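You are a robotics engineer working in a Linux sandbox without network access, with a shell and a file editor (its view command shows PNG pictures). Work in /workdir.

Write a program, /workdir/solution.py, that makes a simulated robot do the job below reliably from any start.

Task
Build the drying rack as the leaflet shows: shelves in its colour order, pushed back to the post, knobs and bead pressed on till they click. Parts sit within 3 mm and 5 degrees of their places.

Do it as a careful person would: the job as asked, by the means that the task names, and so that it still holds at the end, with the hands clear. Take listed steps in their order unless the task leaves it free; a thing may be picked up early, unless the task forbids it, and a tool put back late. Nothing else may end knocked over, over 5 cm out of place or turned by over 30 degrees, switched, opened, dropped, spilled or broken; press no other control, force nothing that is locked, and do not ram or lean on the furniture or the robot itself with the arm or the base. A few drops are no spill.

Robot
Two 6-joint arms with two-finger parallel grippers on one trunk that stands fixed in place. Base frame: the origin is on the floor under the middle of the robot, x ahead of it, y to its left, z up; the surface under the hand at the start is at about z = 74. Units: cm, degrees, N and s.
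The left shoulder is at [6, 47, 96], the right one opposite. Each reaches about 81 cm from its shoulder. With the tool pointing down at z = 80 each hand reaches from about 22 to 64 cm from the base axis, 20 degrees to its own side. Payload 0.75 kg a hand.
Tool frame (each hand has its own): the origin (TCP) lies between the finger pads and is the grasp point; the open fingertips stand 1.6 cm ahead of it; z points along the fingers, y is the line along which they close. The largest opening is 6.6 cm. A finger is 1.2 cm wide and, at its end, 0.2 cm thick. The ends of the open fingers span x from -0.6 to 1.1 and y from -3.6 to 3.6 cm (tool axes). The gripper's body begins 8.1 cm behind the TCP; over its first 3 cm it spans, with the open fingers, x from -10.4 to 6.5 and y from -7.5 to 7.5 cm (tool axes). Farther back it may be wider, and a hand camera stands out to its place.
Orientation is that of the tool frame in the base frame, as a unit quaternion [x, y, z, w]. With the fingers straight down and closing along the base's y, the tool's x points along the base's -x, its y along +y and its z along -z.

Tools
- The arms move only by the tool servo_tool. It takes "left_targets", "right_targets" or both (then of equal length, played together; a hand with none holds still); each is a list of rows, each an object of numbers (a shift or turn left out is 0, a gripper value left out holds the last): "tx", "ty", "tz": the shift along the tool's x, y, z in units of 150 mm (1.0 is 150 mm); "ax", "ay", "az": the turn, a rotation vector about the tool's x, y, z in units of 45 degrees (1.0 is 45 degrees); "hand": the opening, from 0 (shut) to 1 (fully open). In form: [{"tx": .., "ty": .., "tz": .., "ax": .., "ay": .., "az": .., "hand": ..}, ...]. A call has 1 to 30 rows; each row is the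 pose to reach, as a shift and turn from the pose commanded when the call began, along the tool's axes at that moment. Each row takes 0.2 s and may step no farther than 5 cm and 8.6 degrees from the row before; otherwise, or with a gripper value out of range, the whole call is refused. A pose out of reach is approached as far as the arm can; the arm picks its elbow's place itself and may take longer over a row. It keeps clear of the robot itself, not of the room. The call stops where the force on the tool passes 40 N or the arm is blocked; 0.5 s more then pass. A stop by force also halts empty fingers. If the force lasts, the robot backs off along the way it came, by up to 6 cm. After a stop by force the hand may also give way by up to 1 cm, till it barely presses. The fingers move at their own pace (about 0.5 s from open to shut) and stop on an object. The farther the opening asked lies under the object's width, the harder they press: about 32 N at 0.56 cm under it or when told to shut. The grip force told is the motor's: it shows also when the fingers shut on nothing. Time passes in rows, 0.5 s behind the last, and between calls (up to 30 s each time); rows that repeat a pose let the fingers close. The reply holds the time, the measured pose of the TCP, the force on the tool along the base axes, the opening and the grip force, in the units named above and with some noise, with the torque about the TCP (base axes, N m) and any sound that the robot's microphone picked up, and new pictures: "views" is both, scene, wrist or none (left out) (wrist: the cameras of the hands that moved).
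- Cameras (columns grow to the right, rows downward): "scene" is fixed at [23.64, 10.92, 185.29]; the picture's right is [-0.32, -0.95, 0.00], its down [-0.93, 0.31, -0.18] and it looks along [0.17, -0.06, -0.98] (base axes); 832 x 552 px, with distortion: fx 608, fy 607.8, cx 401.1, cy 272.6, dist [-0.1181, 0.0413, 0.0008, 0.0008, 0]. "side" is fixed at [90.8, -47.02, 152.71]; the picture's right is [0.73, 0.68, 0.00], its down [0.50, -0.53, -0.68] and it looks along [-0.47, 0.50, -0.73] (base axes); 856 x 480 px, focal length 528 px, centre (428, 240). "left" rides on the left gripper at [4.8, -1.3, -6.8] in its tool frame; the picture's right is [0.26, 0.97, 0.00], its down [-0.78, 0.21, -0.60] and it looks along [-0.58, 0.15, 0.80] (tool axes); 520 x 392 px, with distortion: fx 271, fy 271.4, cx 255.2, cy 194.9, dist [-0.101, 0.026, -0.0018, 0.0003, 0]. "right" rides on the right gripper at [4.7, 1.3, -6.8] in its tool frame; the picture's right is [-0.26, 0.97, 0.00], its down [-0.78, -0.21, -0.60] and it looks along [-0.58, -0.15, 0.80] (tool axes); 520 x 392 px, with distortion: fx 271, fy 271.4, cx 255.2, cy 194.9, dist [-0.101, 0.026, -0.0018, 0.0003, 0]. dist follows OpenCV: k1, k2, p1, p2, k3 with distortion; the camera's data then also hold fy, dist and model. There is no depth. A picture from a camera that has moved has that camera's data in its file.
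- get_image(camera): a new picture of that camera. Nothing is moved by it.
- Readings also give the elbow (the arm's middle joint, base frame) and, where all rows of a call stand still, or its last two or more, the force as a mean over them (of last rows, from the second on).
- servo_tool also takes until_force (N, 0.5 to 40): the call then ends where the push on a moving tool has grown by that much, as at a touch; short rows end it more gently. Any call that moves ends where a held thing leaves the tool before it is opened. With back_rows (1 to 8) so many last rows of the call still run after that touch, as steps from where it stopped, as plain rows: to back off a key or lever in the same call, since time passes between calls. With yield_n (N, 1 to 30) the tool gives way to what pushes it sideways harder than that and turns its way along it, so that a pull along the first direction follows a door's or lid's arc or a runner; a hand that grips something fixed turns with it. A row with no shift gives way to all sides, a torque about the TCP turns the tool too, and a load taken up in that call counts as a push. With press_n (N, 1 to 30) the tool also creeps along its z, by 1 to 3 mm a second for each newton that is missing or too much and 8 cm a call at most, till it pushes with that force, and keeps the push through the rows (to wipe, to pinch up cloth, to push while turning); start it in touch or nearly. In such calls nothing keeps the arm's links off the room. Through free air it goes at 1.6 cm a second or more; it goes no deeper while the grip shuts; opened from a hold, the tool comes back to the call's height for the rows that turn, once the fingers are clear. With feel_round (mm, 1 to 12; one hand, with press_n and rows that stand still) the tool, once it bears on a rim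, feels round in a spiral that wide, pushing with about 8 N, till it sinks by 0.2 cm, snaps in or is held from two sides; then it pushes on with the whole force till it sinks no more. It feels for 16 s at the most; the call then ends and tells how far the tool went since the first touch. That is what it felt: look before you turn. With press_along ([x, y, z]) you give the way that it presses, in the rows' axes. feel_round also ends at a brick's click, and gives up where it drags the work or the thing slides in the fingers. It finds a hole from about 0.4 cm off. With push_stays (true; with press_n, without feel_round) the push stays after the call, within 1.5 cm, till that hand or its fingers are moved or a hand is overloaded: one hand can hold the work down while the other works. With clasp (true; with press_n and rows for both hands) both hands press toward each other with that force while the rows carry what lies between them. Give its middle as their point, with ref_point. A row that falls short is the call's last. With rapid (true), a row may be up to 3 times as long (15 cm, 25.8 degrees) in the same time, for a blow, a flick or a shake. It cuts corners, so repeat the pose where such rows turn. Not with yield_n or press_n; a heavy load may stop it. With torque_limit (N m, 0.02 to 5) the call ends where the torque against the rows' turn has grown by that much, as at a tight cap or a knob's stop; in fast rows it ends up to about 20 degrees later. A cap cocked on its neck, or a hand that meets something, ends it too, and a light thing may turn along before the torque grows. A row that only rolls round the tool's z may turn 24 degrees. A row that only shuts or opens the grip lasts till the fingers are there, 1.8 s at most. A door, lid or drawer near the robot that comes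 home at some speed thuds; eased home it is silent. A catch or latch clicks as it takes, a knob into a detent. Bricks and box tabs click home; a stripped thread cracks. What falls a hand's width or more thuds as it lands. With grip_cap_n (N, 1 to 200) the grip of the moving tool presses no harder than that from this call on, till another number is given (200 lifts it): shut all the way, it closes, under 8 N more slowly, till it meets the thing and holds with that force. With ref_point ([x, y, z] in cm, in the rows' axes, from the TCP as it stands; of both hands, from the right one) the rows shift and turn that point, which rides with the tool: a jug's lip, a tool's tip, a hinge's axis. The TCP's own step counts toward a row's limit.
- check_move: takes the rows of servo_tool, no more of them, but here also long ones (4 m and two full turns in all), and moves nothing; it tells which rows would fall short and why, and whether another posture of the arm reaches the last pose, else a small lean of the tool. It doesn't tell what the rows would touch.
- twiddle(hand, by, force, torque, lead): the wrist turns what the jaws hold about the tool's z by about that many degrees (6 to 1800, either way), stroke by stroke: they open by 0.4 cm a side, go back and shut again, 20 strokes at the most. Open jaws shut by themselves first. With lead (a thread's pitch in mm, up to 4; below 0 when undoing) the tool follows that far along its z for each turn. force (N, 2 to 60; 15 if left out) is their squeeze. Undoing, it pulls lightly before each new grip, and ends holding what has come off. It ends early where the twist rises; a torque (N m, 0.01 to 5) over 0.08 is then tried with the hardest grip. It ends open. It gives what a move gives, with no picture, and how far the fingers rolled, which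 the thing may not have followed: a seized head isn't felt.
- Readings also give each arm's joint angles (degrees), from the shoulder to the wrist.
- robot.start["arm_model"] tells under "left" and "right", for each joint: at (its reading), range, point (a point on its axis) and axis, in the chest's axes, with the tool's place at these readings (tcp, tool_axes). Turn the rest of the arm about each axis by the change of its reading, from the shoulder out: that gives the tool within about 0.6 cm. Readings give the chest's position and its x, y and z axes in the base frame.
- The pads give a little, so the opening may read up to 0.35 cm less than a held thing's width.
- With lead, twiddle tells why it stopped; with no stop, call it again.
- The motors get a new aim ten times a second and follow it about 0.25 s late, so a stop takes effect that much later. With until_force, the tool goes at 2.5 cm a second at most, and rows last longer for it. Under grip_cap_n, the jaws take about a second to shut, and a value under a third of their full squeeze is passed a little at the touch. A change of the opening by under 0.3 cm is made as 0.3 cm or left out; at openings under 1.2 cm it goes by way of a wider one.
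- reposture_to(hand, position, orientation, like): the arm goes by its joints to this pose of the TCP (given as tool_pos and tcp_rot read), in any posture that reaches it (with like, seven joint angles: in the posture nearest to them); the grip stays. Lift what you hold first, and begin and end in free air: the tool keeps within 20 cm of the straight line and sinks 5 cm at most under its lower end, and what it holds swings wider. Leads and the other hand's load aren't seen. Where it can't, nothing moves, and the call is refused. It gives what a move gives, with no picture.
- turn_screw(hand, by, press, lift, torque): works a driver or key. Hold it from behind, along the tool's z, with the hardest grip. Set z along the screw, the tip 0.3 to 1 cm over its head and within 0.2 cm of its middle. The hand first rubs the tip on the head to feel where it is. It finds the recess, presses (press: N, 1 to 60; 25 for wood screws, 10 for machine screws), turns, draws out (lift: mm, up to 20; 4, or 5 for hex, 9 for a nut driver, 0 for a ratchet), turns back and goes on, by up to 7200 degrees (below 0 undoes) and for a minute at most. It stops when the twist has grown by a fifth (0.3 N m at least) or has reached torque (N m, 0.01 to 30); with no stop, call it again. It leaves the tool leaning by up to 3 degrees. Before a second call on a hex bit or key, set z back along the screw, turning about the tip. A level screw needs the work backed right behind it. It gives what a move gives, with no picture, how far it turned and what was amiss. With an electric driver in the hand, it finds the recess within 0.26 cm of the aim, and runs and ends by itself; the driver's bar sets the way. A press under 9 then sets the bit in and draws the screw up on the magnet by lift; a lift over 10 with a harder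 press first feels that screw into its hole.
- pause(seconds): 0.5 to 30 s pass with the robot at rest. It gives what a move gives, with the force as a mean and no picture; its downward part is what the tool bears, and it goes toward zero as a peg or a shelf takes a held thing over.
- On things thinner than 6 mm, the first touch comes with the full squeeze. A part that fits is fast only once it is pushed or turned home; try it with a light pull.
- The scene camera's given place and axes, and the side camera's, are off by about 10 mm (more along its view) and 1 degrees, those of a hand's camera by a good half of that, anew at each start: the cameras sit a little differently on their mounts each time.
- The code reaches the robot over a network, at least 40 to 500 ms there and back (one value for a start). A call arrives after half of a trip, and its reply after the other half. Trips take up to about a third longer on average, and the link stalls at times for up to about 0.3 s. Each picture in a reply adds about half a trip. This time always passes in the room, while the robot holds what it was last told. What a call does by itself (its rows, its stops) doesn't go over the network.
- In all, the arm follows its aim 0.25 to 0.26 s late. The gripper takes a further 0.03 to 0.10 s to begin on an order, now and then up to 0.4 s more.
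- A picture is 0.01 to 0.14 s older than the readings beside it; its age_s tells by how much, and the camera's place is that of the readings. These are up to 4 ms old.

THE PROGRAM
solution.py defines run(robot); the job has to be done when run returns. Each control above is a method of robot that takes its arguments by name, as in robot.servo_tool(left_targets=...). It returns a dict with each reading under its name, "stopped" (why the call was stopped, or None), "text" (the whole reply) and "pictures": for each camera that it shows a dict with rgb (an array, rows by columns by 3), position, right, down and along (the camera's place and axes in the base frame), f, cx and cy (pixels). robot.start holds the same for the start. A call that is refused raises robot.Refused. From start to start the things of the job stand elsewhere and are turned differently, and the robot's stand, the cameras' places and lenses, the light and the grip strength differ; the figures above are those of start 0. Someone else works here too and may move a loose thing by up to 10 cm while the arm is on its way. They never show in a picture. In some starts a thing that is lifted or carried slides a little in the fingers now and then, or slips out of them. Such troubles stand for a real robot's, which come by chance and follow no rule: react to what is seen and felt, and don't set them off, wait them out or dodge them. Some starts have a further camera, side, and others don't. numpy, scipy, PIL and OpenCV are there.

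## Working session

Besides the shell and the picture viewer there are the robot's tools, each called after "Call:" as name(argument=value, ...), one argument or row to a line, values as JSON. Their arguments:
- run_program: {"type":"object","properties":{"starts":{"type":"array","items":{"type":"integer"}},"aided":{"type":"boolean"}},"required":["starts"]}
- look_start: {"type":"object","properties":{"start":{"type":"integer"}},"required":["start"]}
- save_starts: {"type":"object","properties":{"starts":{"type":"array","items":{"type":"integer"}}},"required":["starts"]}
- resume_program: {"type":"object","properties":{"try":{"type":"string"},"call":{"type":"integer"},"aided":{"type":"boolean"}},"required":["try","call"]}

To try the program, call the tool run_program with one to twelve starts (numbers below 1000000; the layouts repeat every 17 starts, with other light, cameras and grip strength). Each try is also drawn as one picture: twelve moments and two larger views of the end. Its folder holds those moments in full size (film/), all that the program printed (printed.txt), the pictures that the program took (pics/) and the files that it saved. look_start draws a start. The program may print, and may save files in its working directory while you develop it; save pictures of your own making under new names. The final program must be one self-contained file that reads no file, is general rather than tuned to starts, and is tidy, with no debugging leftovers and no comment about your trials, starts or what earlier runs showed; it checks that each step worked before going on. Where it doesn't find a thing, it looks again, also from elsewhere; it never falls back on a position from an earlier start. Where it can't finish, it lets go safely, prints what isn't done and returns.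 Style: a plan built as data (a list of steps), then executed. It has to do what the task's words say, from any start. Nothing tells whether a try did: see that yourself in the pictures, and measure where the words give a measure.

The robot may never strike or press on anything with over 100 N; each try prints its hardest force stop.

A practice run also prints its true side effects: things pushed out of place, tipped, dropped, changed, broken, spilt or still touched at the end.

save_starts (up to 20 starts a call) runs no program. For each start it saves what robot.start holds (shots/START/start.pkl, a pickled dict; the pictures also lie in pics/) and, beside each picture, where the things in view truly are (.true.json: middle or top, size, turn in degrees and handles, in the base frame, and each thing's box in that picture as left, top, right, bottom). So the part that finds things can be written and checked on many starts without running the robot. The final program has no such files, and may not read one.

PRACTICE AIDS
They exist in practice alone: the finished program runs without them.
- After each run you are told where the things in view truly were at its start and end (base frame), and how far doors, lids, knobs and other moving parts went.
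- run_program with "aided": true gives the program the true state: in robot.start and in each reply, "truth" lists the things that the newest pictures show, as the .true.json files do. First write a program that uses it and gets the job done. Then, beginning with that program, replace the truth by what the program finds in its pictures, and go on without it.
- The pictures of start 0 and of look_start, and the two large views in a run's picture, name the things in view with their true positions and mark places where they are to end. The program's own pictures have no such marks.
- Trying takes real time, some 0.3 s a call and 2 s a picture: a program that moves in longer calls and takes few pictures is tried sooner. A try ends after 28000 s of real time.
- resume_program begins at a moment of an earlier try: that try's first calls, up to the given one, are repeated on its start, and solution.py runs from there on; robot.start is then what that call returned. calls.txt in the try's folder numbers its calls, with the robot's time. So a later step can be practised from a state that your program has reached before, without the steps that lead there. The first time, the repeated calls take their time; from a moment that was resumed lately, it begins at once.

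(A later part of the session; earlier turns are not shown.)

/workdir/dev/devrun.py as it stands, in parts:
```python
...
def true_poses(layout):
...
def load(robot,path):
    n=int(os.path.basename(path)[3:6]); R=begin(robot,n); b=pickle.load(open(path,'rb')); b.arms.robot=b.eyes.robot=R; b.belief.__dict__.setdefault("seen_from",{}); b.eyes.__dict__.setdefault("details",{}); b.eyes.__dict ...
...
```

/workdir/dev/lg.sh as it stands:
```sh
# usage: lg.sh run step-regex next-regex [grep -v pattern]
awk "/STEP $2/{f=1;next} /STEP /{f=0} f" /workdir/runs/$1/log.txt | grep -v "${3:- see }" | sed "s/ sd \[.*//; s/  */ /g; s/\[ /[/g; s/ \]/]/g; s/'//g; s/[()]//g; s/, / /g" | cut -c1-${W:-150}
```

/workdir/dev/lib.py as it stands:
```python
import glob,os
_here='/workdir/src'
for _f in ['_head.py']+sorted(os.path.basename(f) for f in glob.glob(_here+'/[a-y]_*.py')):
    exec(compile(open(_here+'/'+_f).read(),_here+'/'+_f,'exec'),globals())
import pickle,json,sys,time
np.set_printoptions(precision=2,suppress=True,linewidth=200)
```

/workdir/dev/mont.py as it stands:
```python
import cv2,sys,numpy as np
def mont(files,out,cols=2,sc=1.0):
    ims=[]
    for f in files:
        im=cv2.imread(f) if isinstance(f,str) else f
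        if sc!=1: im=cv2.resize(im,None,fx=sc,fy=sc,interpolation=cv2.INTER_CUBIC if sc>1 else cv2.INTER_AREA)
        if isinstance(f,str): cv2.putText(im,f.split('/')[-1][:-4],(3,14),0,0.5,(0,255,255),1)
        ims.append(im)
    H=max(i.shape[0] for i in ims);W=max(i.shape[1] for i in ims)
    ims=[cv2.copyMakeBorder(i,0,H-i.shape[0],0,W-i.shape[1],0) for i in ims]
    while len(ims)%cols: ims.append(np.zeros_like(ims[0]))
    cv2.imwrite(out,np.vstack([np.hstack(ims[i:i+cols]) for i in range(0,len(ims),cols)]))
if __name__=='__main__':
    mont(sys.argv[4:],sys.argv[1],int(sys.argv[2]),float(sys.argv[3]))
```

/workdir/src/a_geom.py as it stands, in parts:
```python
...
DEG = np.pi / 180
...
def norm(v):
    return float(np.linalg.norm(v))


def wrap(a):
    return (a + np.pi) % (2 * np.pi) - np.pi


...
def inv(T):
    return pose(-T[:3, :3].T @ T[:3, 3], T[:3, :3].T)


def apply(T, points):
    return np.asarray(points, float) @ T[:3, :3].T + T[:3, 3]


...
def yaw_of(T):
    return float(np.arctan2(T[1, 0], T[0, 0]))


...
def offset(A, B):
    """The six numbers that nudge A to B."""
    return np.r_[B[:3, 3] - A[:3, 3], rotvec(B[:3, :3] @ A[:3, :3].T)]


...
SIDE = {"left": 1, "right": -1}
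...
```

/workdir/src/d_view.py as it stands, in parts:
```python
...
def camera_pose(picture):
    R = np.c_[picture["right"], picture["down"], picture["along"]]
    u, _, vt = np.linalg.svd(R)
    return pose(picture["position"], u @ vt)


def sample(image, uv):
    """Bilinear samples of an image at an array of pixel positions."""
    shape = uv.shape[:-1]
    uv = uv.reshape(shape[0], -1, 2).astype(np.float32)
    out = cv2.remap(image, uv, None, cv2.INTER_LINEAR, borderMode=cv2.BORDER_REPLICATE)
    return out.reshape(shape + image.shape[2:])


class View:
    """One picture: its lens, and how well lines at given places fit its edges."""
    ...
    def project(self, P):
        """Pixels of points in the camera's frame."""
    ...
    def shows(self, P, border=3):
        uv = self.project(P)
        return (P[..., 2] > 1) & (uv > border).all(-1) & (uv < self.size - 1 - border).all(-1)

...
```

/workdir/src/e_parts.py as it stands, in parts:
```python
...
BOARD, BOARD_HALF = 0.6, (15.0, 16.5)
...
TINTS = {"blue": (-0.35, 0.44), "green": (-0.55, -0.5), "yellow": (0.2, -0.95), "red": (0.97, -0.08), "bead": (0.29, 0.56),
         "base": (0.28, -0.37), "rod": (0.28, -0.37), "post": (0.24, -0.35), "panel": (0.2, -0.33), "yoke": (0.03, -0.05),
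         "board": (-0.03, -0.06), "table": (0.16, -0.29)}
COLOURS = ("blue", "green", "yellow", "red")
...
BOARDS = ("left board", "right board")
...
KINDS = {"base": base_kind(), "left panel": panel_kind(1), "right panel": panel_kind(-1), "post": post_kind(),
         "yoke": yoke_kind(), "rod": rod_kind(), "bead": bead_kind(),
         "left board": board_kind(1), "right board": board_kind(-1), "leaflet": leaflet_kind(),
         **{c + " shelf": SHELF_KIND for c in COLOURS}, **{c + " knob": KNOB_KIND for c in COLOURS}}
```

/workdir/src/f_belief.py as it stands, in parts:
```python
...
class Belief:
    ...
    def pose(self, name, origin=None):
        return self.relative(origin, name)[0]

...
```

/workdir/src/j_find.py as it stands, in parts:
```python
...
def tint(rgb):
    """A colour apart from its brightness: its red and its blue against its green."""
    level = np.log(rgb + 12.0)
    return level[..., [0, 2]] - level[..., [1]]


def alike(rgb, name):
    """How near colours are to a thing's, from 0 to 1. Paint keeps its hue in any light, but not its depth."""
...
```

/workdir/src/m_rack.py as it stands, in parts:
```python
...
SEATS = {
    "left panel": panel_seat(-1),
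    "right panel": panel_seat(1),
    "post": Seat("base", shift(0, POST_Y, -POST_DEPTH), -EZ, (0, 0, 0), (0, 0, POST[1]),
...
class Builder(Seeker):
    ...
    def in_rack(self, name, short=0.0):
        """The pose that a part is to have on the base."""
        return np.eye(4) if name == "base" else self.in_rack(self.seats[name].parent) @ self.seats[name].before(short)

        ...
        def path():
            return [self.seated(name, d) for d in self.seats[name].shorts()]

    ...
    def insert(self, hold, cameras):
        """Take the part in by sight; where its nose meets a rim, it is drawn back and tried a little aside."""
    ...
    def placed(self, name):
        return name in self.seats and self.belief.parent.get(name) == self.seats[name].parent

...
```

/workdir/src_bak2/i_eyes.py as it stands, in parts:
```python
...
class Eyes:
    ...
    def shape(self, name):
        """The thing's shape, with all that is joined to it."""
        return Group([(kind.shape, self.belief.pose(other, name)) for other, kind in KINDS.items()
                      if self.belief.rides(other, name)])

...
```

```bash
cd /workdir; python dev/mont.py v/m.jpg 3 1.0 runs/040_start75/pics/{433_right,437_right,443_right}.png; ls runs/040_start75/pics | wc -l; ls runs/040_start75/ov | grep -E "^4(3|4)"
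```

```text
646
430_right.jpg
431_left.jpg
433_right.jpg
441_right.jpg
448_right.jpg
```

View /workdir/v/m.jpg

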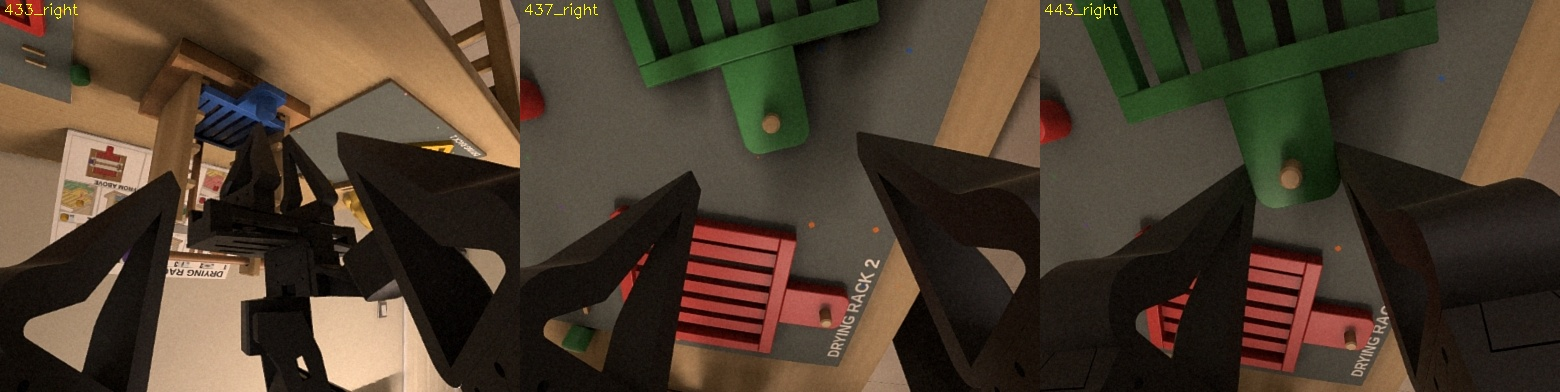

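```bash
cd /workdir; python dev/mont.py v/m.jpg 3 0.5 runs/040_start75/ov/{433_right,441_right,448_right}.jpg
```

```text
(no output)
```

View /workdir/v/m.jpg

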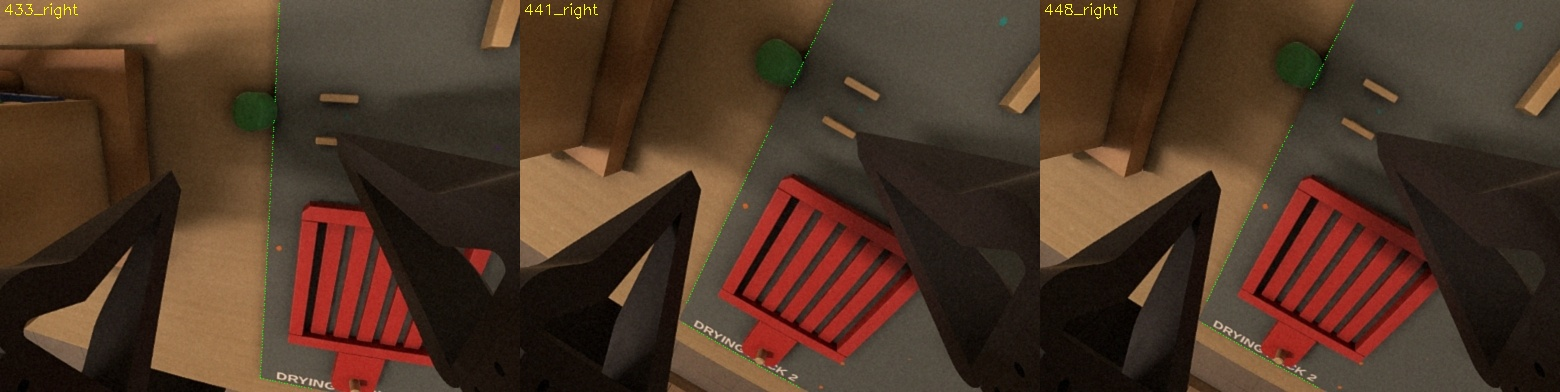

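```bash
cd /workdir/dev; python - <<'E'
from lib import *
im=cv2.imread('/workdir/runs/040_start75/ov/433_right.jpg')[...,::-1].astype(np.float32)
for n,(u,v) in dict(green=(254,112),board=(400,60),board2=(400,120),table=(220,230),table2=(220,60),red=(330,215)).items():
    p=im[2*v-8:2*v+8,2*u-8:2*u+8].reshape(-1,3); m=p.mean(0); print(n,m,tint(m),alike(m,n.strip('2')),alike(p,n.strip('2')).mean())
E
sed -n 1,70p ../src/d_view.py; grep -n "alike" ../src/*.py
```

```text
green [33.42 56.23 22.11] [-0.41 -0.69] 0.1573288 0.1667952
board [89.37 81.49 68.74] [ 0.08 -0.15] 0.26986793 0.26909012
board2 [50.48 44.25 34.9 ] [ 0.11 -0.18] 0.11337423 0.115940005
table [143.22 106.67  70.85] [ 0.27 -0.36] 0.6395951 0.63135576
table2 [90.22 63.82 37.87] [ 0.3  -0.42] 0.40879148 0.40142483
red [170.31  47.25  38.61] [ 1.12 -0.16] 0.9256717 0.90355086
# ---------------------------------------------------------------- pictures


def camera_pose(picture):
    R = np.c_[picture["right"], picture["down"], picture["along"]]
    u, _, vt = np.linalg.svd(R)
    return pose(picture["position"], u @ vt)


def sample(image, uv):
    """Bilinear samples of an image at an array of pixel positions."""
    shape = uv.shape[:-1]
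    uv = uv.reshape(shape[0], -1, 2).astype(np.float32)
    out = cv2.remap(image, uv, None, cv2.INTER_LINEAR, borderMode=cv2.BORDER_REPLICATE)
    return out.reshape(shape + image.shape[2:])


class View:
    """One picture: its lens, and how well lines at given places fit its edges."""

    BINS = 8

    def __init__(self, picture):
        self.rgb = np.asarray(picture["rgb"])
        self.size = np.array(self.rgb.shape[1::-1])
        self.focal = np.array([picture["f"], picture.get("fy", picture["f"])])
        self.middle = np.array([picture["cx"], picture["cy"]]) + PIXEL_ORIGIN
        self.dist = np.array(picture.get("dist", np.zeros(5)), float)
        image = cv2.GaussianBlur(self.rgb.astype(np.float32), (0, 0), 0.7)
        self.image = image
        level = cv2.GaussianBlur(image.mean(2), (0, 0), 2.5)[..., None] + 25
        mix = np.array([[1, 1, 1], [2.4, -2.4, 0], [1.1, 1.1, -2.2]], np.float32) / 3
        colour = image @ mix.T
        self.slope = np.dstack([cv2.Scharr(colour, -1, 1, 0) / 32, cv2.Scharr(colour, -1, 0, 1) / 32])
        self.level = level[..., 0]
        self.maps = {}

    def project(self, P):
        """Pixels of points in the camera's frame."""
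        k1, k2, p1, p2, k3 = self.dist
        z = np.maximum(P[..., 2], 0.05)
        x, y = P[..., 0] / z, P[..., 1] / z
        r2 = np.minimum(x * x + y * y, 4.0)
        k = 1 + r2 * (k1 + r2 * (k2 + r2 * k3))
        return np.stack([x * k + 2 * p1 * x * y + p2 * (r2 + 2 * x * x),
                         y * k + p1 * (r2 + 2 * y * y) + 2 * p2 * x * y], -1) * self.focal + self.middle

    def rays(self, uv):
        """Directions in the camera's frame of pixels, scaled to a depth of 1."""
        uv = np.asarray(uv, float)
        P = np.ones(uv.shape[:-1] + (3,))
        P[..., :2] = (uv - self.middle) / self.focal
        for _ in range(8):
            P[..., :2] += (uv - self.project(P)) / self.focal
        return P

    def shows(self, P, border=3):
        uv = self.project(P)
        return (P[..., 2] > 1) & (uv > border).all(-1) & (uv < self.size - 1 - border).all(-1)

    def lines(self, P, tangents, pivot):
        """Pixels and normals of edge points, and how they move as their body is nudged about a pivot."""
        uv = self.project(P)
        D = np.stack([self.project(P + e * 1e-3) - uv for e in np.eye(3)], -1) * 1e3
        along = np.einsum("nij,nj->ni", D, tangents)
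        normal = np.c_[-along[:, 1], along[:, 0]] / (np.linalg.norm(along, axis=1)[:, None] + 1e-9)
        J = np.concatenate([D, np.cross((P - pivot)[:, None], D)], 2)
        return uv, normal, J, np.linalg.norm(along, axis=1)

    def edge_map(self, blur):
../src/f_belief.py:72:        """The frame in which a camera sees a thing: a little off, by cov, and much alike from one place."""
../src/j_find.py:15:def alike(rgb, name):
../src/j_find.py:65:    maps = np.concatenate([plan.edge_map(2) / len(points), [alike(plan.image, name) * plan.rgb.any(2) / len(inner)]])
../src/j_find.py:86:    near = alike(plan_of(view, camera, TABLE + 1.3).image, name)
../src/j_find.py:120:    scores = {colour: np.sort(alike(rgb, colour))[:, -12:].mean(1) for colour in COLOURS}
../src/j_find.py:130:    bare = np.median(tints[seen & (alike(plan.image, "table") > 0.3)], axis=0)
../src/j_find.py:143:    near = np.minimum(2 * alike(sample(view.image, grid), name), 1)
```

```bash
cd /workdir/dev; cat > t65.py <<'E'
from devrun import *
rows={}
for s in range(48):
    if not os.path.exists(f'/workdir/shots/{s}/start.pkl'): continue
    st=pickle.load(open(f'/workdir/shots/{s}/start.pkl','rb')); P=true_poses(s%17)
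    for cam,p in st['pictures'].items():
        v=View(p); back=inv(camera_pose(p))
        g=np.array([(x,y,BOARD) for x in np.arange(-13,13.1,1.) for y in np.arange(-14,14.1,1.)])
        Q=np.concatenate([apply(back@P[n],g) for n in BOARDS]); Q=Q[v.shows(Q)]
        if len(Q)<30: continue
        rgb=sample(v.image,v.project(Q)[None])[0]; t=tint(rgb); ok=(np.linalg.norm(t-TINTS['board'],axis=1)<0.3)&(rgb[:,1]>50)
        if ok.sum()<30: continue
        cast=np.median(t[ok],0)-TINTS['board']; rows.setdefault((cam in SIDE,'cast'),[]).append(np.r_[cast,0,0])
        for c in COLOURS:
            w=alike(v.image,c)>0.02; w=cv2.erode(w.astype(np.uint8),np.ones((4,4)))>0
            m=np.zeros(w.shape,np.uint8); C=apply(back@P[c+' shelf'],KINDS[c+' shelf'].shape.corners)
            if not v.shows(C).any(): continue
            cv2.fillConvexPoly(m,cv2.convexHull(v.project(C).astype(np.int32)),1); w&=(m>0)&(np.linalg.norm(tint(v.image),axis=2)>0.62*norm(TINTS[c]))
            if w.sum()>100:
                a=np.median(tint(v.image[w]),0); b=np.median(tint(v.image[w]*np.exp(-1.15*np.insert(cast,1,0))),0)
                h=lambda a:wrap(math.atan2(a[1],a[0])-math.atan2(*TINTS[c][::-1]))/DEG
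                rows.setdefault((cam in SIDE,c),[]).append([h(a),h(b),norm(a),norm(b)])
for k,r in sorted(rows.items()): r=np.array(r); print(k,len(r),'mean',r.mean(0),'sd',r.std(0),'max',np.abs(r).max(0))
E
python t65.py
```

```text
(False, 'blue') 96 mean [-2.71 -2.14  0.51  0.51] sd [4.   3.35 0.07 0.07] max [13.42  9.11  0.72  0.66]
(False, 'cast') 96 mean [ 0.01 -0.    0.    0.  ] sd [0.04 0.03 0.   0.  ] max [0.1  0.07 0.   0.  ]
(False, 'green') 92 mean [2.72 2.35 0.64 0.64] sd [4.63 2.43 0.07 0.07] max [13.   10.35  0.85  0.84]
(False, 'red') 96 mean [0.52 0.43 0.83 0.82] sd [2.51 1.47 0.1  0.09] max [6.76 4.04 1.12 1.05]
(False, 'yellow') 92 mean [1.05 0.66 0.84 0.83] sd [2.95 2.72 0.13 0.12] max [10.08 10.97  1.21  1.17]
(True, 'blue') 65 mean [-1.51 -1.47  0.55  0.55] sd [3.67 2.4  0.06 0.06] max [9.42 6.84 0.64 0.69]
(True, 'cast') 89 mean [ 0. -0.  0.  0.] sd [0.04 0.04 0.   0.  ] max [0.13 0.12 0.   0.  ]
(True, 'green') 48 mean [3.06 2.02 0.63 0.63] sd [5.07 1.67 0.07 0.07] max [15.87  6.03  0.84  0.82]
(True, 'red') 56 mean [0.21 0.43 0.95 0.94] sd [2.38 1.15 0.08 0.07] max [7.58 3.36 1.13 1.09]
(True, 'yellow') 41 mean [0.43 0.51 0.83 0.83] sd [3.08 3.08 0.08 0.09] max [ 8.89 11.63  1.    1.  ]
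```

```bash
cd /workdir; for s in 67 74 80; do echo == $s; grep -E "STEP .*(shelf|knob|check)|seat .*shelf|miss poke|note grip .*shelf" runs/040_start$s/log.txt | awk '/STEP blue shelf/{f=1} f' | sed "s/  */ /g; s/\[ /[/g; s/ \]/]/g; s/ shelf//" | cut -d' ' -f2,4- | cut -c1-70 | awk '/STEP red knob/{g=1} g'; done
```

```text
== 67
729 STEP red knob
770 seat red [0.03 0.19 0.02 0.07 0.2 0.23]
778 miss poke [-0.03 0.07 -0.]
785 seat red [0.02 0.2 0.03 0.22 -0.21 0.24]
785 STEP check
793 seat blue [0.01 0.36 0.07 0.03 -0.34 0.68]
795 seat green [-0.01 0.57 0.05 -0.14 -0.24 0.89]
797 seat yellow [0.01 0.43 0.06 0.12 -0.03 0.18]
799 seat red [0.02 -0.16 0.03 0.18 0.02 -0.2]
806 miss poke [0.04 -0.1 0.11]
818 note grip green 3.29 for 3.38, force 28.9
823 seat green [-0.01 0.13 0.03 -0.14 -0.21 1.01]
833 note grip yellow 3.29 for 3.38, force 28.4
838 seat yellow [-0. 0.05 0.02 0.14 -0.14 -0.25]
844 miss poke [0.06 -0. -0.07]
847 seat red [0.01 0.1 0.03 0.37 0.15 -0.12]
== 74
762 STEP red knob
802 seat red [-0.02 0.33 0.02 0.04 0.13 1.45]
808 miss poke [-0.03 -0.01 -0.22]
819 seat red [-0.02 0.33 0. -0.04 -0.11 1.43]
819 STEP check
827 seat blue [0.08 0.09 0.02 -0.17 -0.57 0.33]
829 seat green [-0.04 0.25 0.03 0.13 -0.07 0.91]
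831 seat yellow [0.03 -0.2 -0. 0.03 -0.17 -0.13]
833 seat red [-0.01 -0.19 0.02 0.44 -0. 1.23]
839 miss poke [0.1 -0.11 -0.03]
848 miss poke [-0.14 -0.12 0.08]
862 note grip green 3.29 for 3.38, force 33.2
867 seat green [-0.04 0.12 0.01 -0.12 -0.09 1.02]
873 miss poke [0.03 -0.19 0.33]
876 seat yellow [0.02 0.03 -0.03 0.22 0. -0.23]
883 miss poke [0.18 0.01 -0.04]
886 seat red [-0.02 0.01 0.01 0.47 0.1 1.09]
== 80
751 STEP red knob
792 seat red [-0.01 0.14 0.07 0.61 0.34 -0.21]
800 miss poke [0.07 -0.01 -0.06]
813 seat red [-0.01 -0.24 0.06 0.94 0.32 -0.1]
820 miss poke [0.03 0.19 -0.07]
823 seat red [-0.01 0.09 0.06 0.99 0.08 -0.07]
823 STEP check
831 seat blue [0.03 -0.12 0.04 0.82 0.27 0.31]
833 seat green [0.04 0.31 -0.01 0.14 -0.06 0.35]
835 seat yellow [0.04 0.24 -0.01 0.17 -0.12 0.07]
837 seat red [-0.01 0.09 0.02 0.63 0.18 0.02]
843 miss poke [-0.1 0.03 0.02]
852 note grip green 3.28 for 3.38, force 29.4
857 seat green [-0.01 0.02 -0.04 -0.22 0.04 -0.2]
868 note grip yellow 3.28 for 3.38, force 29.1
873 seat yellow [-0.02 0.17 -0.02 0.05 0.17 0.36]
```

```bash
cd /workdir; W=120 bash dev/lg.sh 040_start67 "check" XXX | head -34; ls runs/040_start67/ov | awk -F_ '$1>=786 && $1<800' | tr '\n' ' '; python dev/mont.py v/m.jpg 2 0.95 runs/040_start67/ov/{794,795}_*.jpg
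```

```text
 787 1055.2 see left base sup 0.45 n 309 far 25 sur 53 [0.37 0.6 0.69 -0.08 0.06 0.04]
 787 1055.2 see left yoke sup 0.57 n 276 far 23 sur 11 [0.14 0.35 0.06 0.07 0.58 -0.21]
 789 1060.1 see right base sup 0.41 n 297 far 25 sur 54 [-0.6 0.43 0.5 -0.11 0.22 0.1]
 789 1060.1 see right yoke sup 0.55 n 237 far 23 sur 11 [-0.26 0.23 0.05 0.49 0.01 -0.39]
 790 1060.1 see left yoke sup 0.59 n 275 far 24 sur 1 [0.1 0.04 0.01 0.2 0.35 -0.03]
 790 1060.1 see left rod sup 0.65 n 95 far 23 sur 5 [0.29 -0.01 -0.1 -1.24 1.12 -1.05]
 791 1060.1 see right yoke sup 0.58 n 237 far 23 sur 10 [-0.25 0.03 -0.13 0.04 -0.13 -0.23]
 791 1060.1 see right rod sup 0.83 n 87 far 23 sur 1 [0.02 -0. 0.11 0.37 0.47 -0.26]
 791 1060.1 seat rod [-0.41 0.01 -0.07 -0.07 0.67 0.8]
 792 1060.1 see left base sup 0.39 n 306 far 25 sur 33 [0.15 0.25 0.43 0.5 -0.25 0.23]
 792 1060.1 see left blue shelf sup 0.47 n 125 far 29 sur 3 [0.23 0.36 0.34 -0.02 -0.08 0.28]
 793 1060.1 see right base sup 0.36 n 287 far 25 sur 1 [0.09 -0.03 0.1 0.12 0.27 0.16]
 793 1060.1 see right blue shelf sup 0.56 n 121 far 29 sur 3 [0.01 0.02 0.05 0.04 -0.25 -0.48]
 793 1060.1 seat blue shelf [0.01 0.36 0.07 0.03 -0.34 0.68]
 794 1060.1 see left base sup 0.35 n 301 far 25 sur 2 [-0.01 -0.01 0.01 -0.21 0.38 -0.04]
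 794 1060.1 see left green shelf sup 0.58 n 137 far 27 sur 3 [0.29 0.41 0.41 -0.16 -0.08 0.03]
 795 1060.1 see right base sup 0.39 n 286 far 25 sur 2 [0.07 -0.02 0.09 -0.07 0.32 -0.07]
 795 1060.1 see right green shelf sup 0.51 n 143 far 27 sur 0 [-0.01 -0.02 0.03 0.05 -0.27 0.12]
 795 1060.1 seat green shelf [-0.01 0.57 0.05 -0.14 -0.24 0.89]
 796 1060.1 see left base sup 0.40 n 281 far 25 sur 2 [-0.02 -0.01 0. -0.27 0.35 -0.14]
 796 1060.1 see left yellow shelf sup 0.46 n 184 far 25 sur 4 [0.28 0.25 0.31 0.66 0.66 0.2]
 797 1060.1 see right base sup 0.42 n 272 far 25 sur 1 [0.04 -0.02 0.07 -0.06 0.07 0.02]
 797 1060.1 see right yellow shelf sup 0.54 n 183 far 26 sur 3 [-0.11 -0.08 0.01 0.22 -0.3 0.42]
 797 1060.1 seat yellow shelf [0.01 0.43 0.06 0.12 -0.03 0.18]
 798 1060.1 see left base sup 0.40 n 288 far 25 sur 0 [0. 0.01 0.02 -0.06 0.14 0.04]
 798 1060.1 see left red shelf sup 0.67 n 383 far 26 sur 2 [-0.15 -0.21 -0.15 0.35 0.22 0.37]
 799 1060.1 see right base sup 0.47 n 265 far 25 sur 1 [0.04 -0.01 0.07 0.04 0.03 0.09]
 799 1060.1 see right red shelf sup 0.64 n 325 far 26 sur 1 [0.03 0. 0.02 0.02 -0.45 0.17]
 799 1060.1 seat red shelf [0.02 -0.16 0.03 0.18 0.02 -0.2]
 801 1065.4 see left rod sup 0.81 n 71 far 14 sur 9 [0.26 0.02 0.16 0.13 -0.35 0.02]
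 806 1072.2 miss poke [0.04 -0.1 0.11]
 809 1075.3 see left yoke sup 0.69 n 195 far 15 sur 5 [0.09 0.05 0.19 -0.26 -0.07 -0.31]
 809 1075.3 see left rod sup 0.79 n 71 far 14 sur 1 [0.03 -0.03 0.03 -0.01 -0.14 -0.01]
 809 1075.3 seat rod [-0.07 0.02 -0.08 -0.04 0.58 0.7]
787_left.jpg 789_right.jpg 790_left.jpg 791_right.jpg 792_left.jpg 793_right.jpg 794_left.jpg 795_right.jpg 796_left.jpg 797_right.jpg 798_left.jpg 799_right.jpg 
```

View /workdir/v/m.jpg

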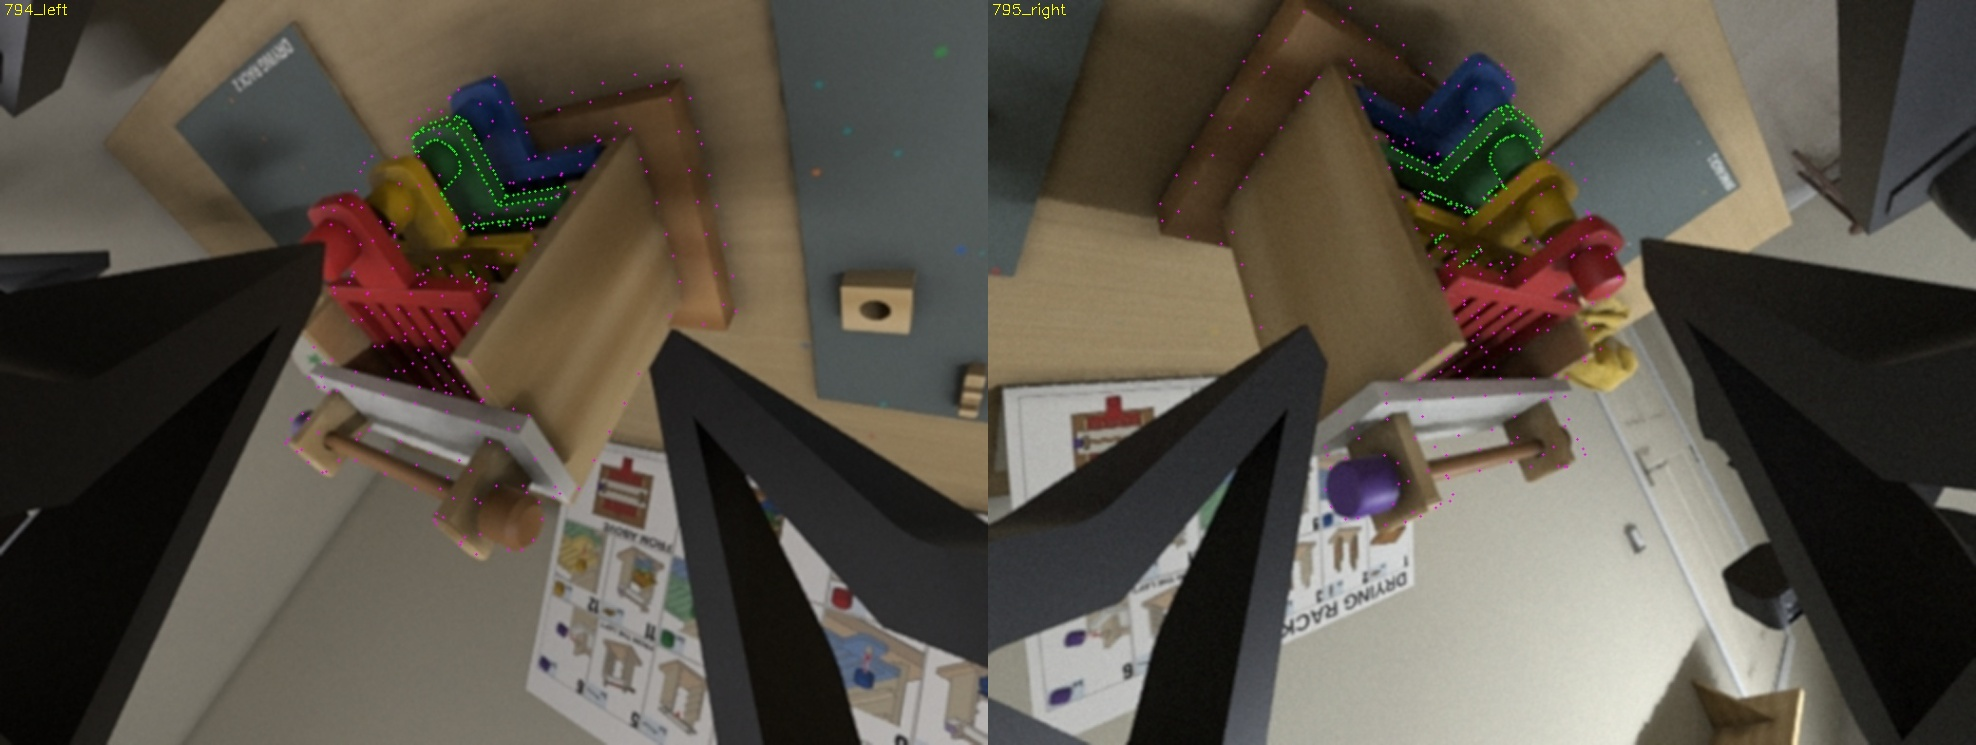

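```bash
cd /workdir/dev; cat > t66.py <<'E'
from devrun import *
for run in sys.argv[1:]:
    print(run)
    for f in sorted(glob.glob(f'/workdir/runs/{run}/ck_*.pkl'),key=lambda f:int(os.path.basename(f).split('_')[1]))[9:]:
        b=pickle.load(open(f,'rb')); B=b.belief.pose('base')
        print(os.path.basename(f)[3:-4].ljust(17),B[:3,3],'%.1f'%(yaw_of(B)/DEG),(B[2,:2]/DEG).round(1),*[n[0]+n.split()[-1][0]+str(offset(b.in_rack(n),b.belief.pose(n,'base'))[1:3].round(2)).replace(' ','',0) for n in ('left panel','right panel','yoke',*[c+' shelf' for c in COLOURS]) if b.placed(n)])
E
python t66.py 040_start67 | sed 's/  */ /g; s/\[ /[/g; s/ \]/]/g'; cat ../src/f_belief.py; sed -n 70,241p ../src/d_view.py
```

```text
040_start67
352_bead [44.63 -1.64 75.98] -90.1 [0.1 0.2] lp[-0.01 0.05] rp[-0.03 0.03] yy[0.21 0.11]
404_blue_shelf [44.71 -1.76 75.97] -89.9 [0.1 0.2] lp[-0. 0.04] rp[-0.03 0.04] yy[0.16 0.15]
448_blue_knob [44.7 -1.82 75.96] -90.6 [0.1 0.1] lp[-0. 0.04] rp[-0.03 0.04] yy[0.16 0.14] bs[0. 0.06]
504_green_shelf [44.72 -1.88 75.97] -90.4 [0.1 0.1] lp[-0.01 0.04] rp[-0.03 0.04] yy[0.15 0.15] bs[-0.13 0.06]
547_green_knob [44.85 -1.94 75.97] -90.3 [0.1 0.3] lp[-0. 0.03] rp[-0.03 0.04] yy[0.15 0.15] bs[-0.14 0.06] gs[-0.17 0.07]
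595_yellow_shelf [44.84 -1.98 75.97] -90.4 [0.1 0.2] lp[-0. 0.03] rp[-0.03 0.04] yy[0.15 0.15] bs[-0.14 0.06] gs[-0.06 0.06]
637_yellow_knob [44.84 -1.98 75.98] -90.4 [0.1 0.1] lp[-0. 0.03] rp[-0.03 0.04] yy[0.15 0.15] bs[-0.14 0.06] gs[-0.06 0.06] ys[0.01 0.11]
692_red_shelf [44.78 -2. 75.99] -90.6 [0.1 0.2] lp[-0. 0.04] rp[-0.03 0.04] yy[0.16 0.14] bs[-0.14 0.06] gs[-0.06 0.06] ys[-0.04 0.16]
729_red_knob [44.76 -1.93 75.98] -90.5 [0.4 0.3] lp[-0. 0.04] rp[-0.03 0.04] yy[0.16 0.14] bs[-0.14 0.06] gs[-0.05 0.06] ys[-0.04 0.15] rs[0.2 0.03]
785_check [43.97 -1.92 75.98] -90.4 [0.4 0.2] lp[-0. 0.03] rp[-0.03 0.04] yy[0.16 0.14] bs[-0.14 0.06] gs[-0.05 0.06] ys[-0.04 0.15] rs[0.2 0.03]
847_end [44.28 -1.97 76.] -90.1 [0.4 0.1] lp[-0. 0.03] rp[-0.03 0.04] yy[0.34 0.17] bs[0.41 0.06] gs[0.12 0.03] ys[0.04 0.02] rs[0.1 0.03]
# ------------------------------------------------------------ what is where


def spread(cm, degrees):
    """Covariance of a pose from its standard deviations, each one number or three."""
    return np.diag(np.r_[np.ones(3) * cm, np.ones(3) * degrees * DEG] ** 2)


def twice(R):
    return np.kron(np.eye(2), R)


def lever(arm):
    """How the nudge of a frame shows at a point that rides with it, so far from its origin."""
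    L = np.eye(6)
    L[:3, 3:] = -skew(arm)
    return L


class Belief:
    """A Kalman filter over the errors of both arms and the poses of cameras and things.

    Each camera and thing is a frame whose pose is kept relative to its parent: the room (None),
    a hand or another thing.
    """

    JOINT_ERRORS = np.array([1.0, 1.3, 1.5, 1.8, 2.0, 1.8, 0.4]) * DEG
    BUILD_ERRORS = np.r_[[0.1] * 3, [0.3 * DEG] * 2, [0.2] * 3]
    DRIFT = np.r_[[0.06] * 3, [0.17 * DEG] * 3]

    def __init__(self):
        self.cov = np.zeros((0, 0))
        self.slots, self.local, self.parent, self.errors, self.joints, self.seen_from = {}, {}, {}, {}, {}, {}
        for hand in SIDE:
            sigma = np.r_[self.JOINT_ERRORS, self.BUILD_ERRORS, self.DRIFT]
            self.errors[hand] = np.zeros(len(sigma))
            self.reserve(hand, np.diag(sigma ** 2))

    def reserve(self, name, cov):
        if name not in self.slots:
            self.slots[name] = slice(len(self.cov), len(self.cov) + len(cov))
            self.cov = np.pad(self.cov, (0, len(cov)))
        slot = self.slots[name]
        self.cov[slot], self.cov[:, slot] = 0, 0
        self.cov[slot, slot] = cov

    def put(self, name, T, cov, parent=None):
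        self.reserve(name, cov)
        self.local[name], self.parent[name] = T, parent
        self.seen_from[name] = {}

    def loosen(self, name, cov):
        """Allow for the thing having moved; cov is along its parent's axes."""
        self.cov[self.slots[name], self.slots[name]] += cov

    def fade(self, slot, kept, cov):
        """Let passing errors, whose covariance in the long run is cov, keep only a share of what they were."""
        self.cov[slot] *= kept
        self.cov[:, slot] *= kept
        self.cov[slot, slot] += cov * (1 - kept * kept)

    def arm_moved(self, hand, q):
        """Take new joint readings; what the model of the errors leaves out fades with the way gone."""
        if hand in self.joints:
            kept = math.exp(-(norm((q - self.joints[hand]) * [1.5, 1.5, 1, 0.6, 0.8, 0.5]) / 0.9))
            stop = self.slots[hand].stop
            self.errors[hand][-6:] *= kept
            self.fade(slice(stop - 6, stop), kept, np.diag(self.DRIFT ** 2))
        self.joints[hand] = q

    def likeness(self, name, camera, cov):
        """The frame in which a camera sees a thing: a little off, by cov, and much alike from one place."""
        key, eye = name + " to the " + camera, self.pose(camera, name)[:3, 3]
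        places = self.seen_from.setdefault(name, {})
        if camera not in places:
            self.put(key, np.eye(4), cov, name)
        kept = math.exp(-4 * norm(eye - places.get(camera, eye)) / norm(eye))
        self.fade(self.slots[key], kept, cov)
        self.local[key], places[camera] = blend(np.eye(4), self.local[key], kept), eye
        return key

    def error_terms(self, hand, q):
        """How the errors turn the joints, and how the rest of them nudge the tool."""
        by_joint = np.c_[np.eye(6), np.eye(6)[2] * (math.sin(q[1] + q[2]) * 2 - 1.5)]
        T, rest = forward(hand, q), np.zeros((6, 14))
        rest[:3, :3], rest[3:, 3:5], rest[:3, 5:8], rest[:, 8:] = T[:3, :3], T[:3, :2], np.eye(3), np.eye(6)
        return by_joint, rest

    def reading_for(self, hand, T, near):
        """The joint readings at which the tool truly is at T, or None if it cannot get there."""
        by_joint, rest = self.error_terms(hand, near)
        errors = self.errors[hand]
        q = inverse(hand, nudge(T, -rest @ errors[7:]), near)
        return None if q is None else q - by_joint @ errors[:7]

    def world(self, name):
        """The pose of a frame in the room, and its change with each number of the filter."""
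        J = np.zeros((6, len(self.cov)))
        if name is None:
            return np.eye(4), J
        if name in SIDE:
            by_joint, rest = self.error_terms(name, self.joints[name])
            q = self.joints[name] + by_joint @ self.errors[name][:7]
            J[:, self.slots[name]] = np.c_[jacobian(name, q) @ by_joint, rest]
            return nudge(forward(name, q), rest @ self.errors[name][7:]), J
        P, J = self.world(self.parent[name])
        T = P @ self.local[name]
        J = lever(T[:3, 3] - P[:3, 3]) @ J
        J[:, self.slots[name]] += twice(P[:3, :3])
        return T, J

    def relative(self, origin, name):
        (A, JA), (B, JB) = self.world(origin), self.world(name)
        return inv(A) @ B, twice(A[:3, :3].T) @ (JB - lever(B[:3, 3] - A[:3, 3]) @ JA)

    def pose(self, name, origin=None):
        return self.relative(origin, name)[0]

    def doubt(self, name, origin=None):
        J = self.relative(origin, name)[1]
        return J @ self.cov @ J.T

    def attach(self, name, parent):
        """From now on the thing rides with another parent."""
        T, J = self.relative(parent, name)
        self.cov[self.slots[name]] = J @ self.cov
        self.cov[:, self.slots[name]] = self.cov @ J.T
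        self.local[name], self.parent[name] = T, parent

    def learn(self, origin, name, information, pull):
        """Take a measurement of a relative pose: pull is its information times its offset from the belief."""
        J = self.relative(origin, name)[1]
        link = J @ self.cov
        gain = link.T @ np.linalg.inv(np.eye(6) + information @ link @ J.T)
        self.cov -= gain @ information @ link
        self.cov = (self.cov + self.cov.T) / 2
        change = gain @ pull
        for key, slot in self.slots.items():
            if key in SIDE:
                self.errors[key] += change[slot]
            else:
                self.local[key] = nudge(self.local[key], change[slot])

    def assume(self, origin, name, T, cov):
        """Take it that the thing lies at T, as nearly as cov tells."""
        information = np.linalg.inv(cov)
        self.learn(origin, name, information, information @ offset(self.pose(name, origin), T))

    def rides(self, name, other):
        """Whether the frame is the other one or rides with it."""
        return name == other or (name in self.parent and self.rides(self.parent[name], other))

    def holder(self, name):
        """The hand that the thing rides with, if any."""
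        return next((hand for hand in SIDE if self.rides(name, hand)), None)
    def edge_map(self, blur):
        """For each direction, how near each pixel is to an edge that runs that way."""
        if blur not in self.maps:
            gx, gy = self.slope[..., :3], self.slope[..., 3:]
            xx, xy, yy = [np.einsum("ijk,ijk->ij", a, b) for a, b in ((gx, gx), (gx, gy), (gy, gy))]
            size = cv2.sqrt(xx + yy) / self.level
            size = size * size / (size * size + WEAK_EDGE ** 2 * 2)
            angle = cv2.phase(xx - yy, 2 * xy)
            grow = cv2.getStructuringElement(cv2.MORPH_ELLIPSE, (2 * blur - 1, 2 * blur - 1))
            maps = []
            for k in range(self.BINS):
                m = size * np.maximum(np.cos(angle - np.float32(2 * np.pi * k / self.BINS)), 0) ** 2
                maps.append(cv2.GaussianBlur(cv2.dilate(m, grow), (0, 0), blur * 0.6))
            self.maps[blur] = np.array(maps)
        return self.maps[blur]

    def crossings(self, uv, normal, reach):
        """The edges met along each normal: their distances and strengths (0 to 1)."""
        steps = np.arange(-reach - 1, reach + 2)
        tangent = np.c_[normal[:, 1], -normal[:, 0]]
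        grid = uv[:, None] + steps[None, :, None] * normal[:, None]
        slope = sum(sample(self.slope, grid + k * tangent[:, None]) for k in (-1.2, 0, 1.2)) / 3
        across = np.linalg.norm(slope[..., :3] * normal[:, None, :1] + slope[..., 3:] * normal[:, None, 1:], axis=2)
        along = np.linalg.norm(slope[..., :3] * tangent[:, None, :1] + slope[..., 3:] * tangent[:, None, 1:], axis=2)
        a, b, c = across[:, :-2], across[:, 1:-1], across[:, 2:]
        peak = (b > a) & (b >= c)
        place = steps[1:-1] + np.where(peak, 0.5 * (a - c) / np.minimum(a - 2 * b + c, -1e-6), 0)
        size = np.maximum(b - 1.5 * along[:, 1:-1], 0) / sample(self.level, grid[:, 1:-1])
        strength = np.where(peak, size ** 2 / (size ** 2 + WEAK_EDGE ** 2), 0)
        best = np.argsort(-strength, axis=1)[:, :5]
        return np.take_along_axis(place, best, 1), np.take_along_axis(strength, best, 1)


PIXEL_ORIGIN = 0.0
WEAK_EDGE = 0.016


def visible_edges(view, shape, T, screens, spacing=4.0, limit=600):
    """The edge points of a shape at pose T (camera frame) that nothing hides, thinned out evenly.

    screens lists (shape, pose in the camera's frame, margin) of what may stand before it.
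    """
    eye = inv(T)[:3, 3]
    points, tangents = shape.outline(eye)
    P = apply(T, points)
    index = np.flatnonzero(view.shows(P))
    if len(index):
        pixels = np.linalg.norm(view.project(P[index] + tangents[index] @ T[:3, :3].T * EDGE_STEP)
                                - view.project(P[index]), axis=1)
        run = np.cumsum(pixels)
        spacing = max(min(spacing, run[-1] / 40), 1.0, run[-1] / (limit * 2.2))
        index = index[np.diff(np.floor(run / spacing), prepend=-1) > 0]
        index = index[~shape.hides(eye, points[index], -0.025)]
    for other, place, margin in screens:
        if len(index):
            back = inv(place)
            index = index[~other.hides(back[:3, 3], apply(back, P[index]), margin)]
    return points[index], tangents[index], index


@dataclass
class Match:
    """A shape fitted to a picture."""
    pose: np.ndarray
    information: np.ndarray
    support: float
    points: np.ndarray
    cost: float


def refine(view, points, tangents, T, prior, weight, widths):
    """Pull edge points onto the picture's edges; weight is the inverse covariance about the prior pose."""
    for width in widths:
        uv, normal, J, _ = view.lines(apply(T, points), tangents @ T[:3, :3].T, T[:3, 3])
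        J = np.einsum("ni,nij->nj", normal, J)
        place, strength = view.crossings(uv, normal, int(2.5 * width + 1.5))
        start, d = offset(prior, T), np.zeros(6)
        noise = (0.3 ** 2 + 0.2 * width ** 2) * max(1.0, len(points) / 25)
        for _ in range(4):
            near = strength * np.exp(-0.5 * ((place - (J @ d)[:, None]) / width) ** 2)
            share = near / (near.sum(1, keepdims=True) + 0.25)
            H = (J * share.sum(1)[:, None]).T @ J / noise
            d = np.linalg.solve(H + weight, J.T @ (share * place).sum(1) / noise - weight @ start)
        T = nudge(T, d)
    d = offset(prior, T)
    return Match(T, H, float(near.max(1).mean()), apply(T, points), float(d @ weight @ d))


def fit_shape(view, shape, prior, cov, screens=(), tries=5):
    """The pose of a shape in the camera's frame that fits the picture best, near a prior pose."""
    points, tangents, _ = visible_edges(view, shape, prior, screens)
    if len(points) < 12:
        return None
    weight = np.linalg.inv(cov)
    starts = search_poses(view, points, tangents, prior, cov, tries)
    found = [refine(view, points, tangents, T, prior, weight, (2.5, 1.6, 1.0)) for T in starts]
    best = max(found, key=lambda m: m.support - 0.004 * m.cost)
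    points, tangents, _ = visible_edges(view, shape, best.pose, screens, 3.0)
    if len(points) < 12:
        return None
    return refine(view, points, tangents, best.pose, prior, weight, (1.2, 0.8, 0.8))


def search_poses(view, points, tangents, prior, cov, keep):
    """A random search, ever narrower, for poses whose edges lie on the picture's."""
    rng = np.random.default_rng(1)
    pick = np.linspace(0, len(points) - 1, min(len(points), 130)).astype(int)
    P, tangents = apply(prior, points[pick]), tangents[pick] @ prior[:3, :3].T
    uv, normal, J, _ = view.lines(P, tangents, prior[:3, 3])
    root = np.linalg.cholesky(cov)
    _, spread, modes = np.linalg.svd(np.einsum("ni,nij->nj", normal, J) @ root / np.sqrt(len(P)), full_matrices=False)
    if spread[0] < 1.2:
        return [prior]
    modes = root @ modes.T
    bins = np.round(np.arctan2(normal[:, 1], normal[:, 0]) / np.pi * view.BINS).astype(int) % view.BINS
    J = (J @ modes).reshape(-1, 6).astype(np.float32)

    def score(z, blur):
        at = uv + (z.astype(np.float32) @ J.T).reshape(len(z), -1, 2)
        u, v = np.clip(np.round(at), 0, view.size - 1).astype(int).transpose(2, 0, 1)
        return view.edge_map(blur)[bins, v, u].mean(1) - 0.004 * (z * z).sum(1)

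    def best_apart(z, value, count, apart):
        chosen = []
        for i in np.argsort(-value)[:400]:
            if len(chosen) < count and all(norm((z[i] - c) * spread) > apart for c in chosen):
                chosen.append(z[i])
        return np.array(chosen)

    count = int(np.clip(60 * np.prod(np.maximum(spread / 2.5, 1)), 300, 9000))
    z = rng.normal(size=(count, 6)) * np.where(spread > 1, 1.3, 0)
    for blur, count, step in ((4, 4 * keep, 2.2), (2, 2 * keep, 1.0)) if spread[0] > 4 else ((2, 2 * keep, 1.0),):
        z = best_apart(z, score(z, blur), count, blur * 0.8)
        for _ in range(3):
            near = z[:, None] + rng.normal(size=(len(z), 30, 6)) * np.minimum(step / spread, 0.6)
            near[:, 0] = z
            z = near[np.arange(len(z)), score(near.reshape(-1, 6), blur).reshape(len(z), -1).argmax(1)]
    return [prior] + [nudge(prior, modes @ c) for c in best_apart(z, score(z, 2), keep, 1.5)]


def find_mount(hand, shots):
    """Where a hand's camera truly sits, from its fingers in pictures given as (view, opening)."""
    nominal = inv(CAMERA_MOUNT[hand])
    lever = np.eye(6)
    lever[:3, 3:] = -skew(nominal[:3, 3])
    cov = lever @ np.diag([0.5, 0.5, 0.6] + [0.35 * DEG] * 3) ** 2 @ lever.T
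    weight = np.linalg.inv(cov)
    sets = []
    for view, opening in shots:
        points = np.concatenate([FINGERS[w].points + EY * w * opening / 2 for w in (-1, 1)])
        tangents = np.concatenate([FINGERS[w].tangents for w in (-1, 1)])
        keep = view.shows(apply(nominal, points), 12)
        sets.append((view, points[keep], tangents[keep]))
    view, points, tangents = sets[0]
    starts = search_poses(view, points, tangents, nominal, cov, 10)
    found = [refine(view, points, tangents, T, nominal, weight, (3, 2, 1.2, 0.8)) for T in starts]

    def worth(m):
        uv, normal, _, _ = view.lines(apply(m.pose, points), tangents @ m.pose[:3, :3].T, m.pose[:3, 3])
        sides = [sample(view.image, (uv + k * normal)[None])[0].max(1) for k in (-3, 3)]
        return m.support - 0.004 * m.cost - np.mean(np.minimum(*sides) > 80)

    best = max(found, key=worth)
    T = best.pose
    for _ in range(2):
        total, pull = weight.copy(), weight @ offset(T, nominal)
        for view, points, tangents in sets:
            m = refine(view, points, tangents, T, T, weight, (1.5, 0.8, 0.8))
            total += m.information
            pull += (m.information + weight) @ offset(T, m.pose)
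        T = nudge(T, np.linalg.solve(total, pull))
    return inv(T), best.support
```

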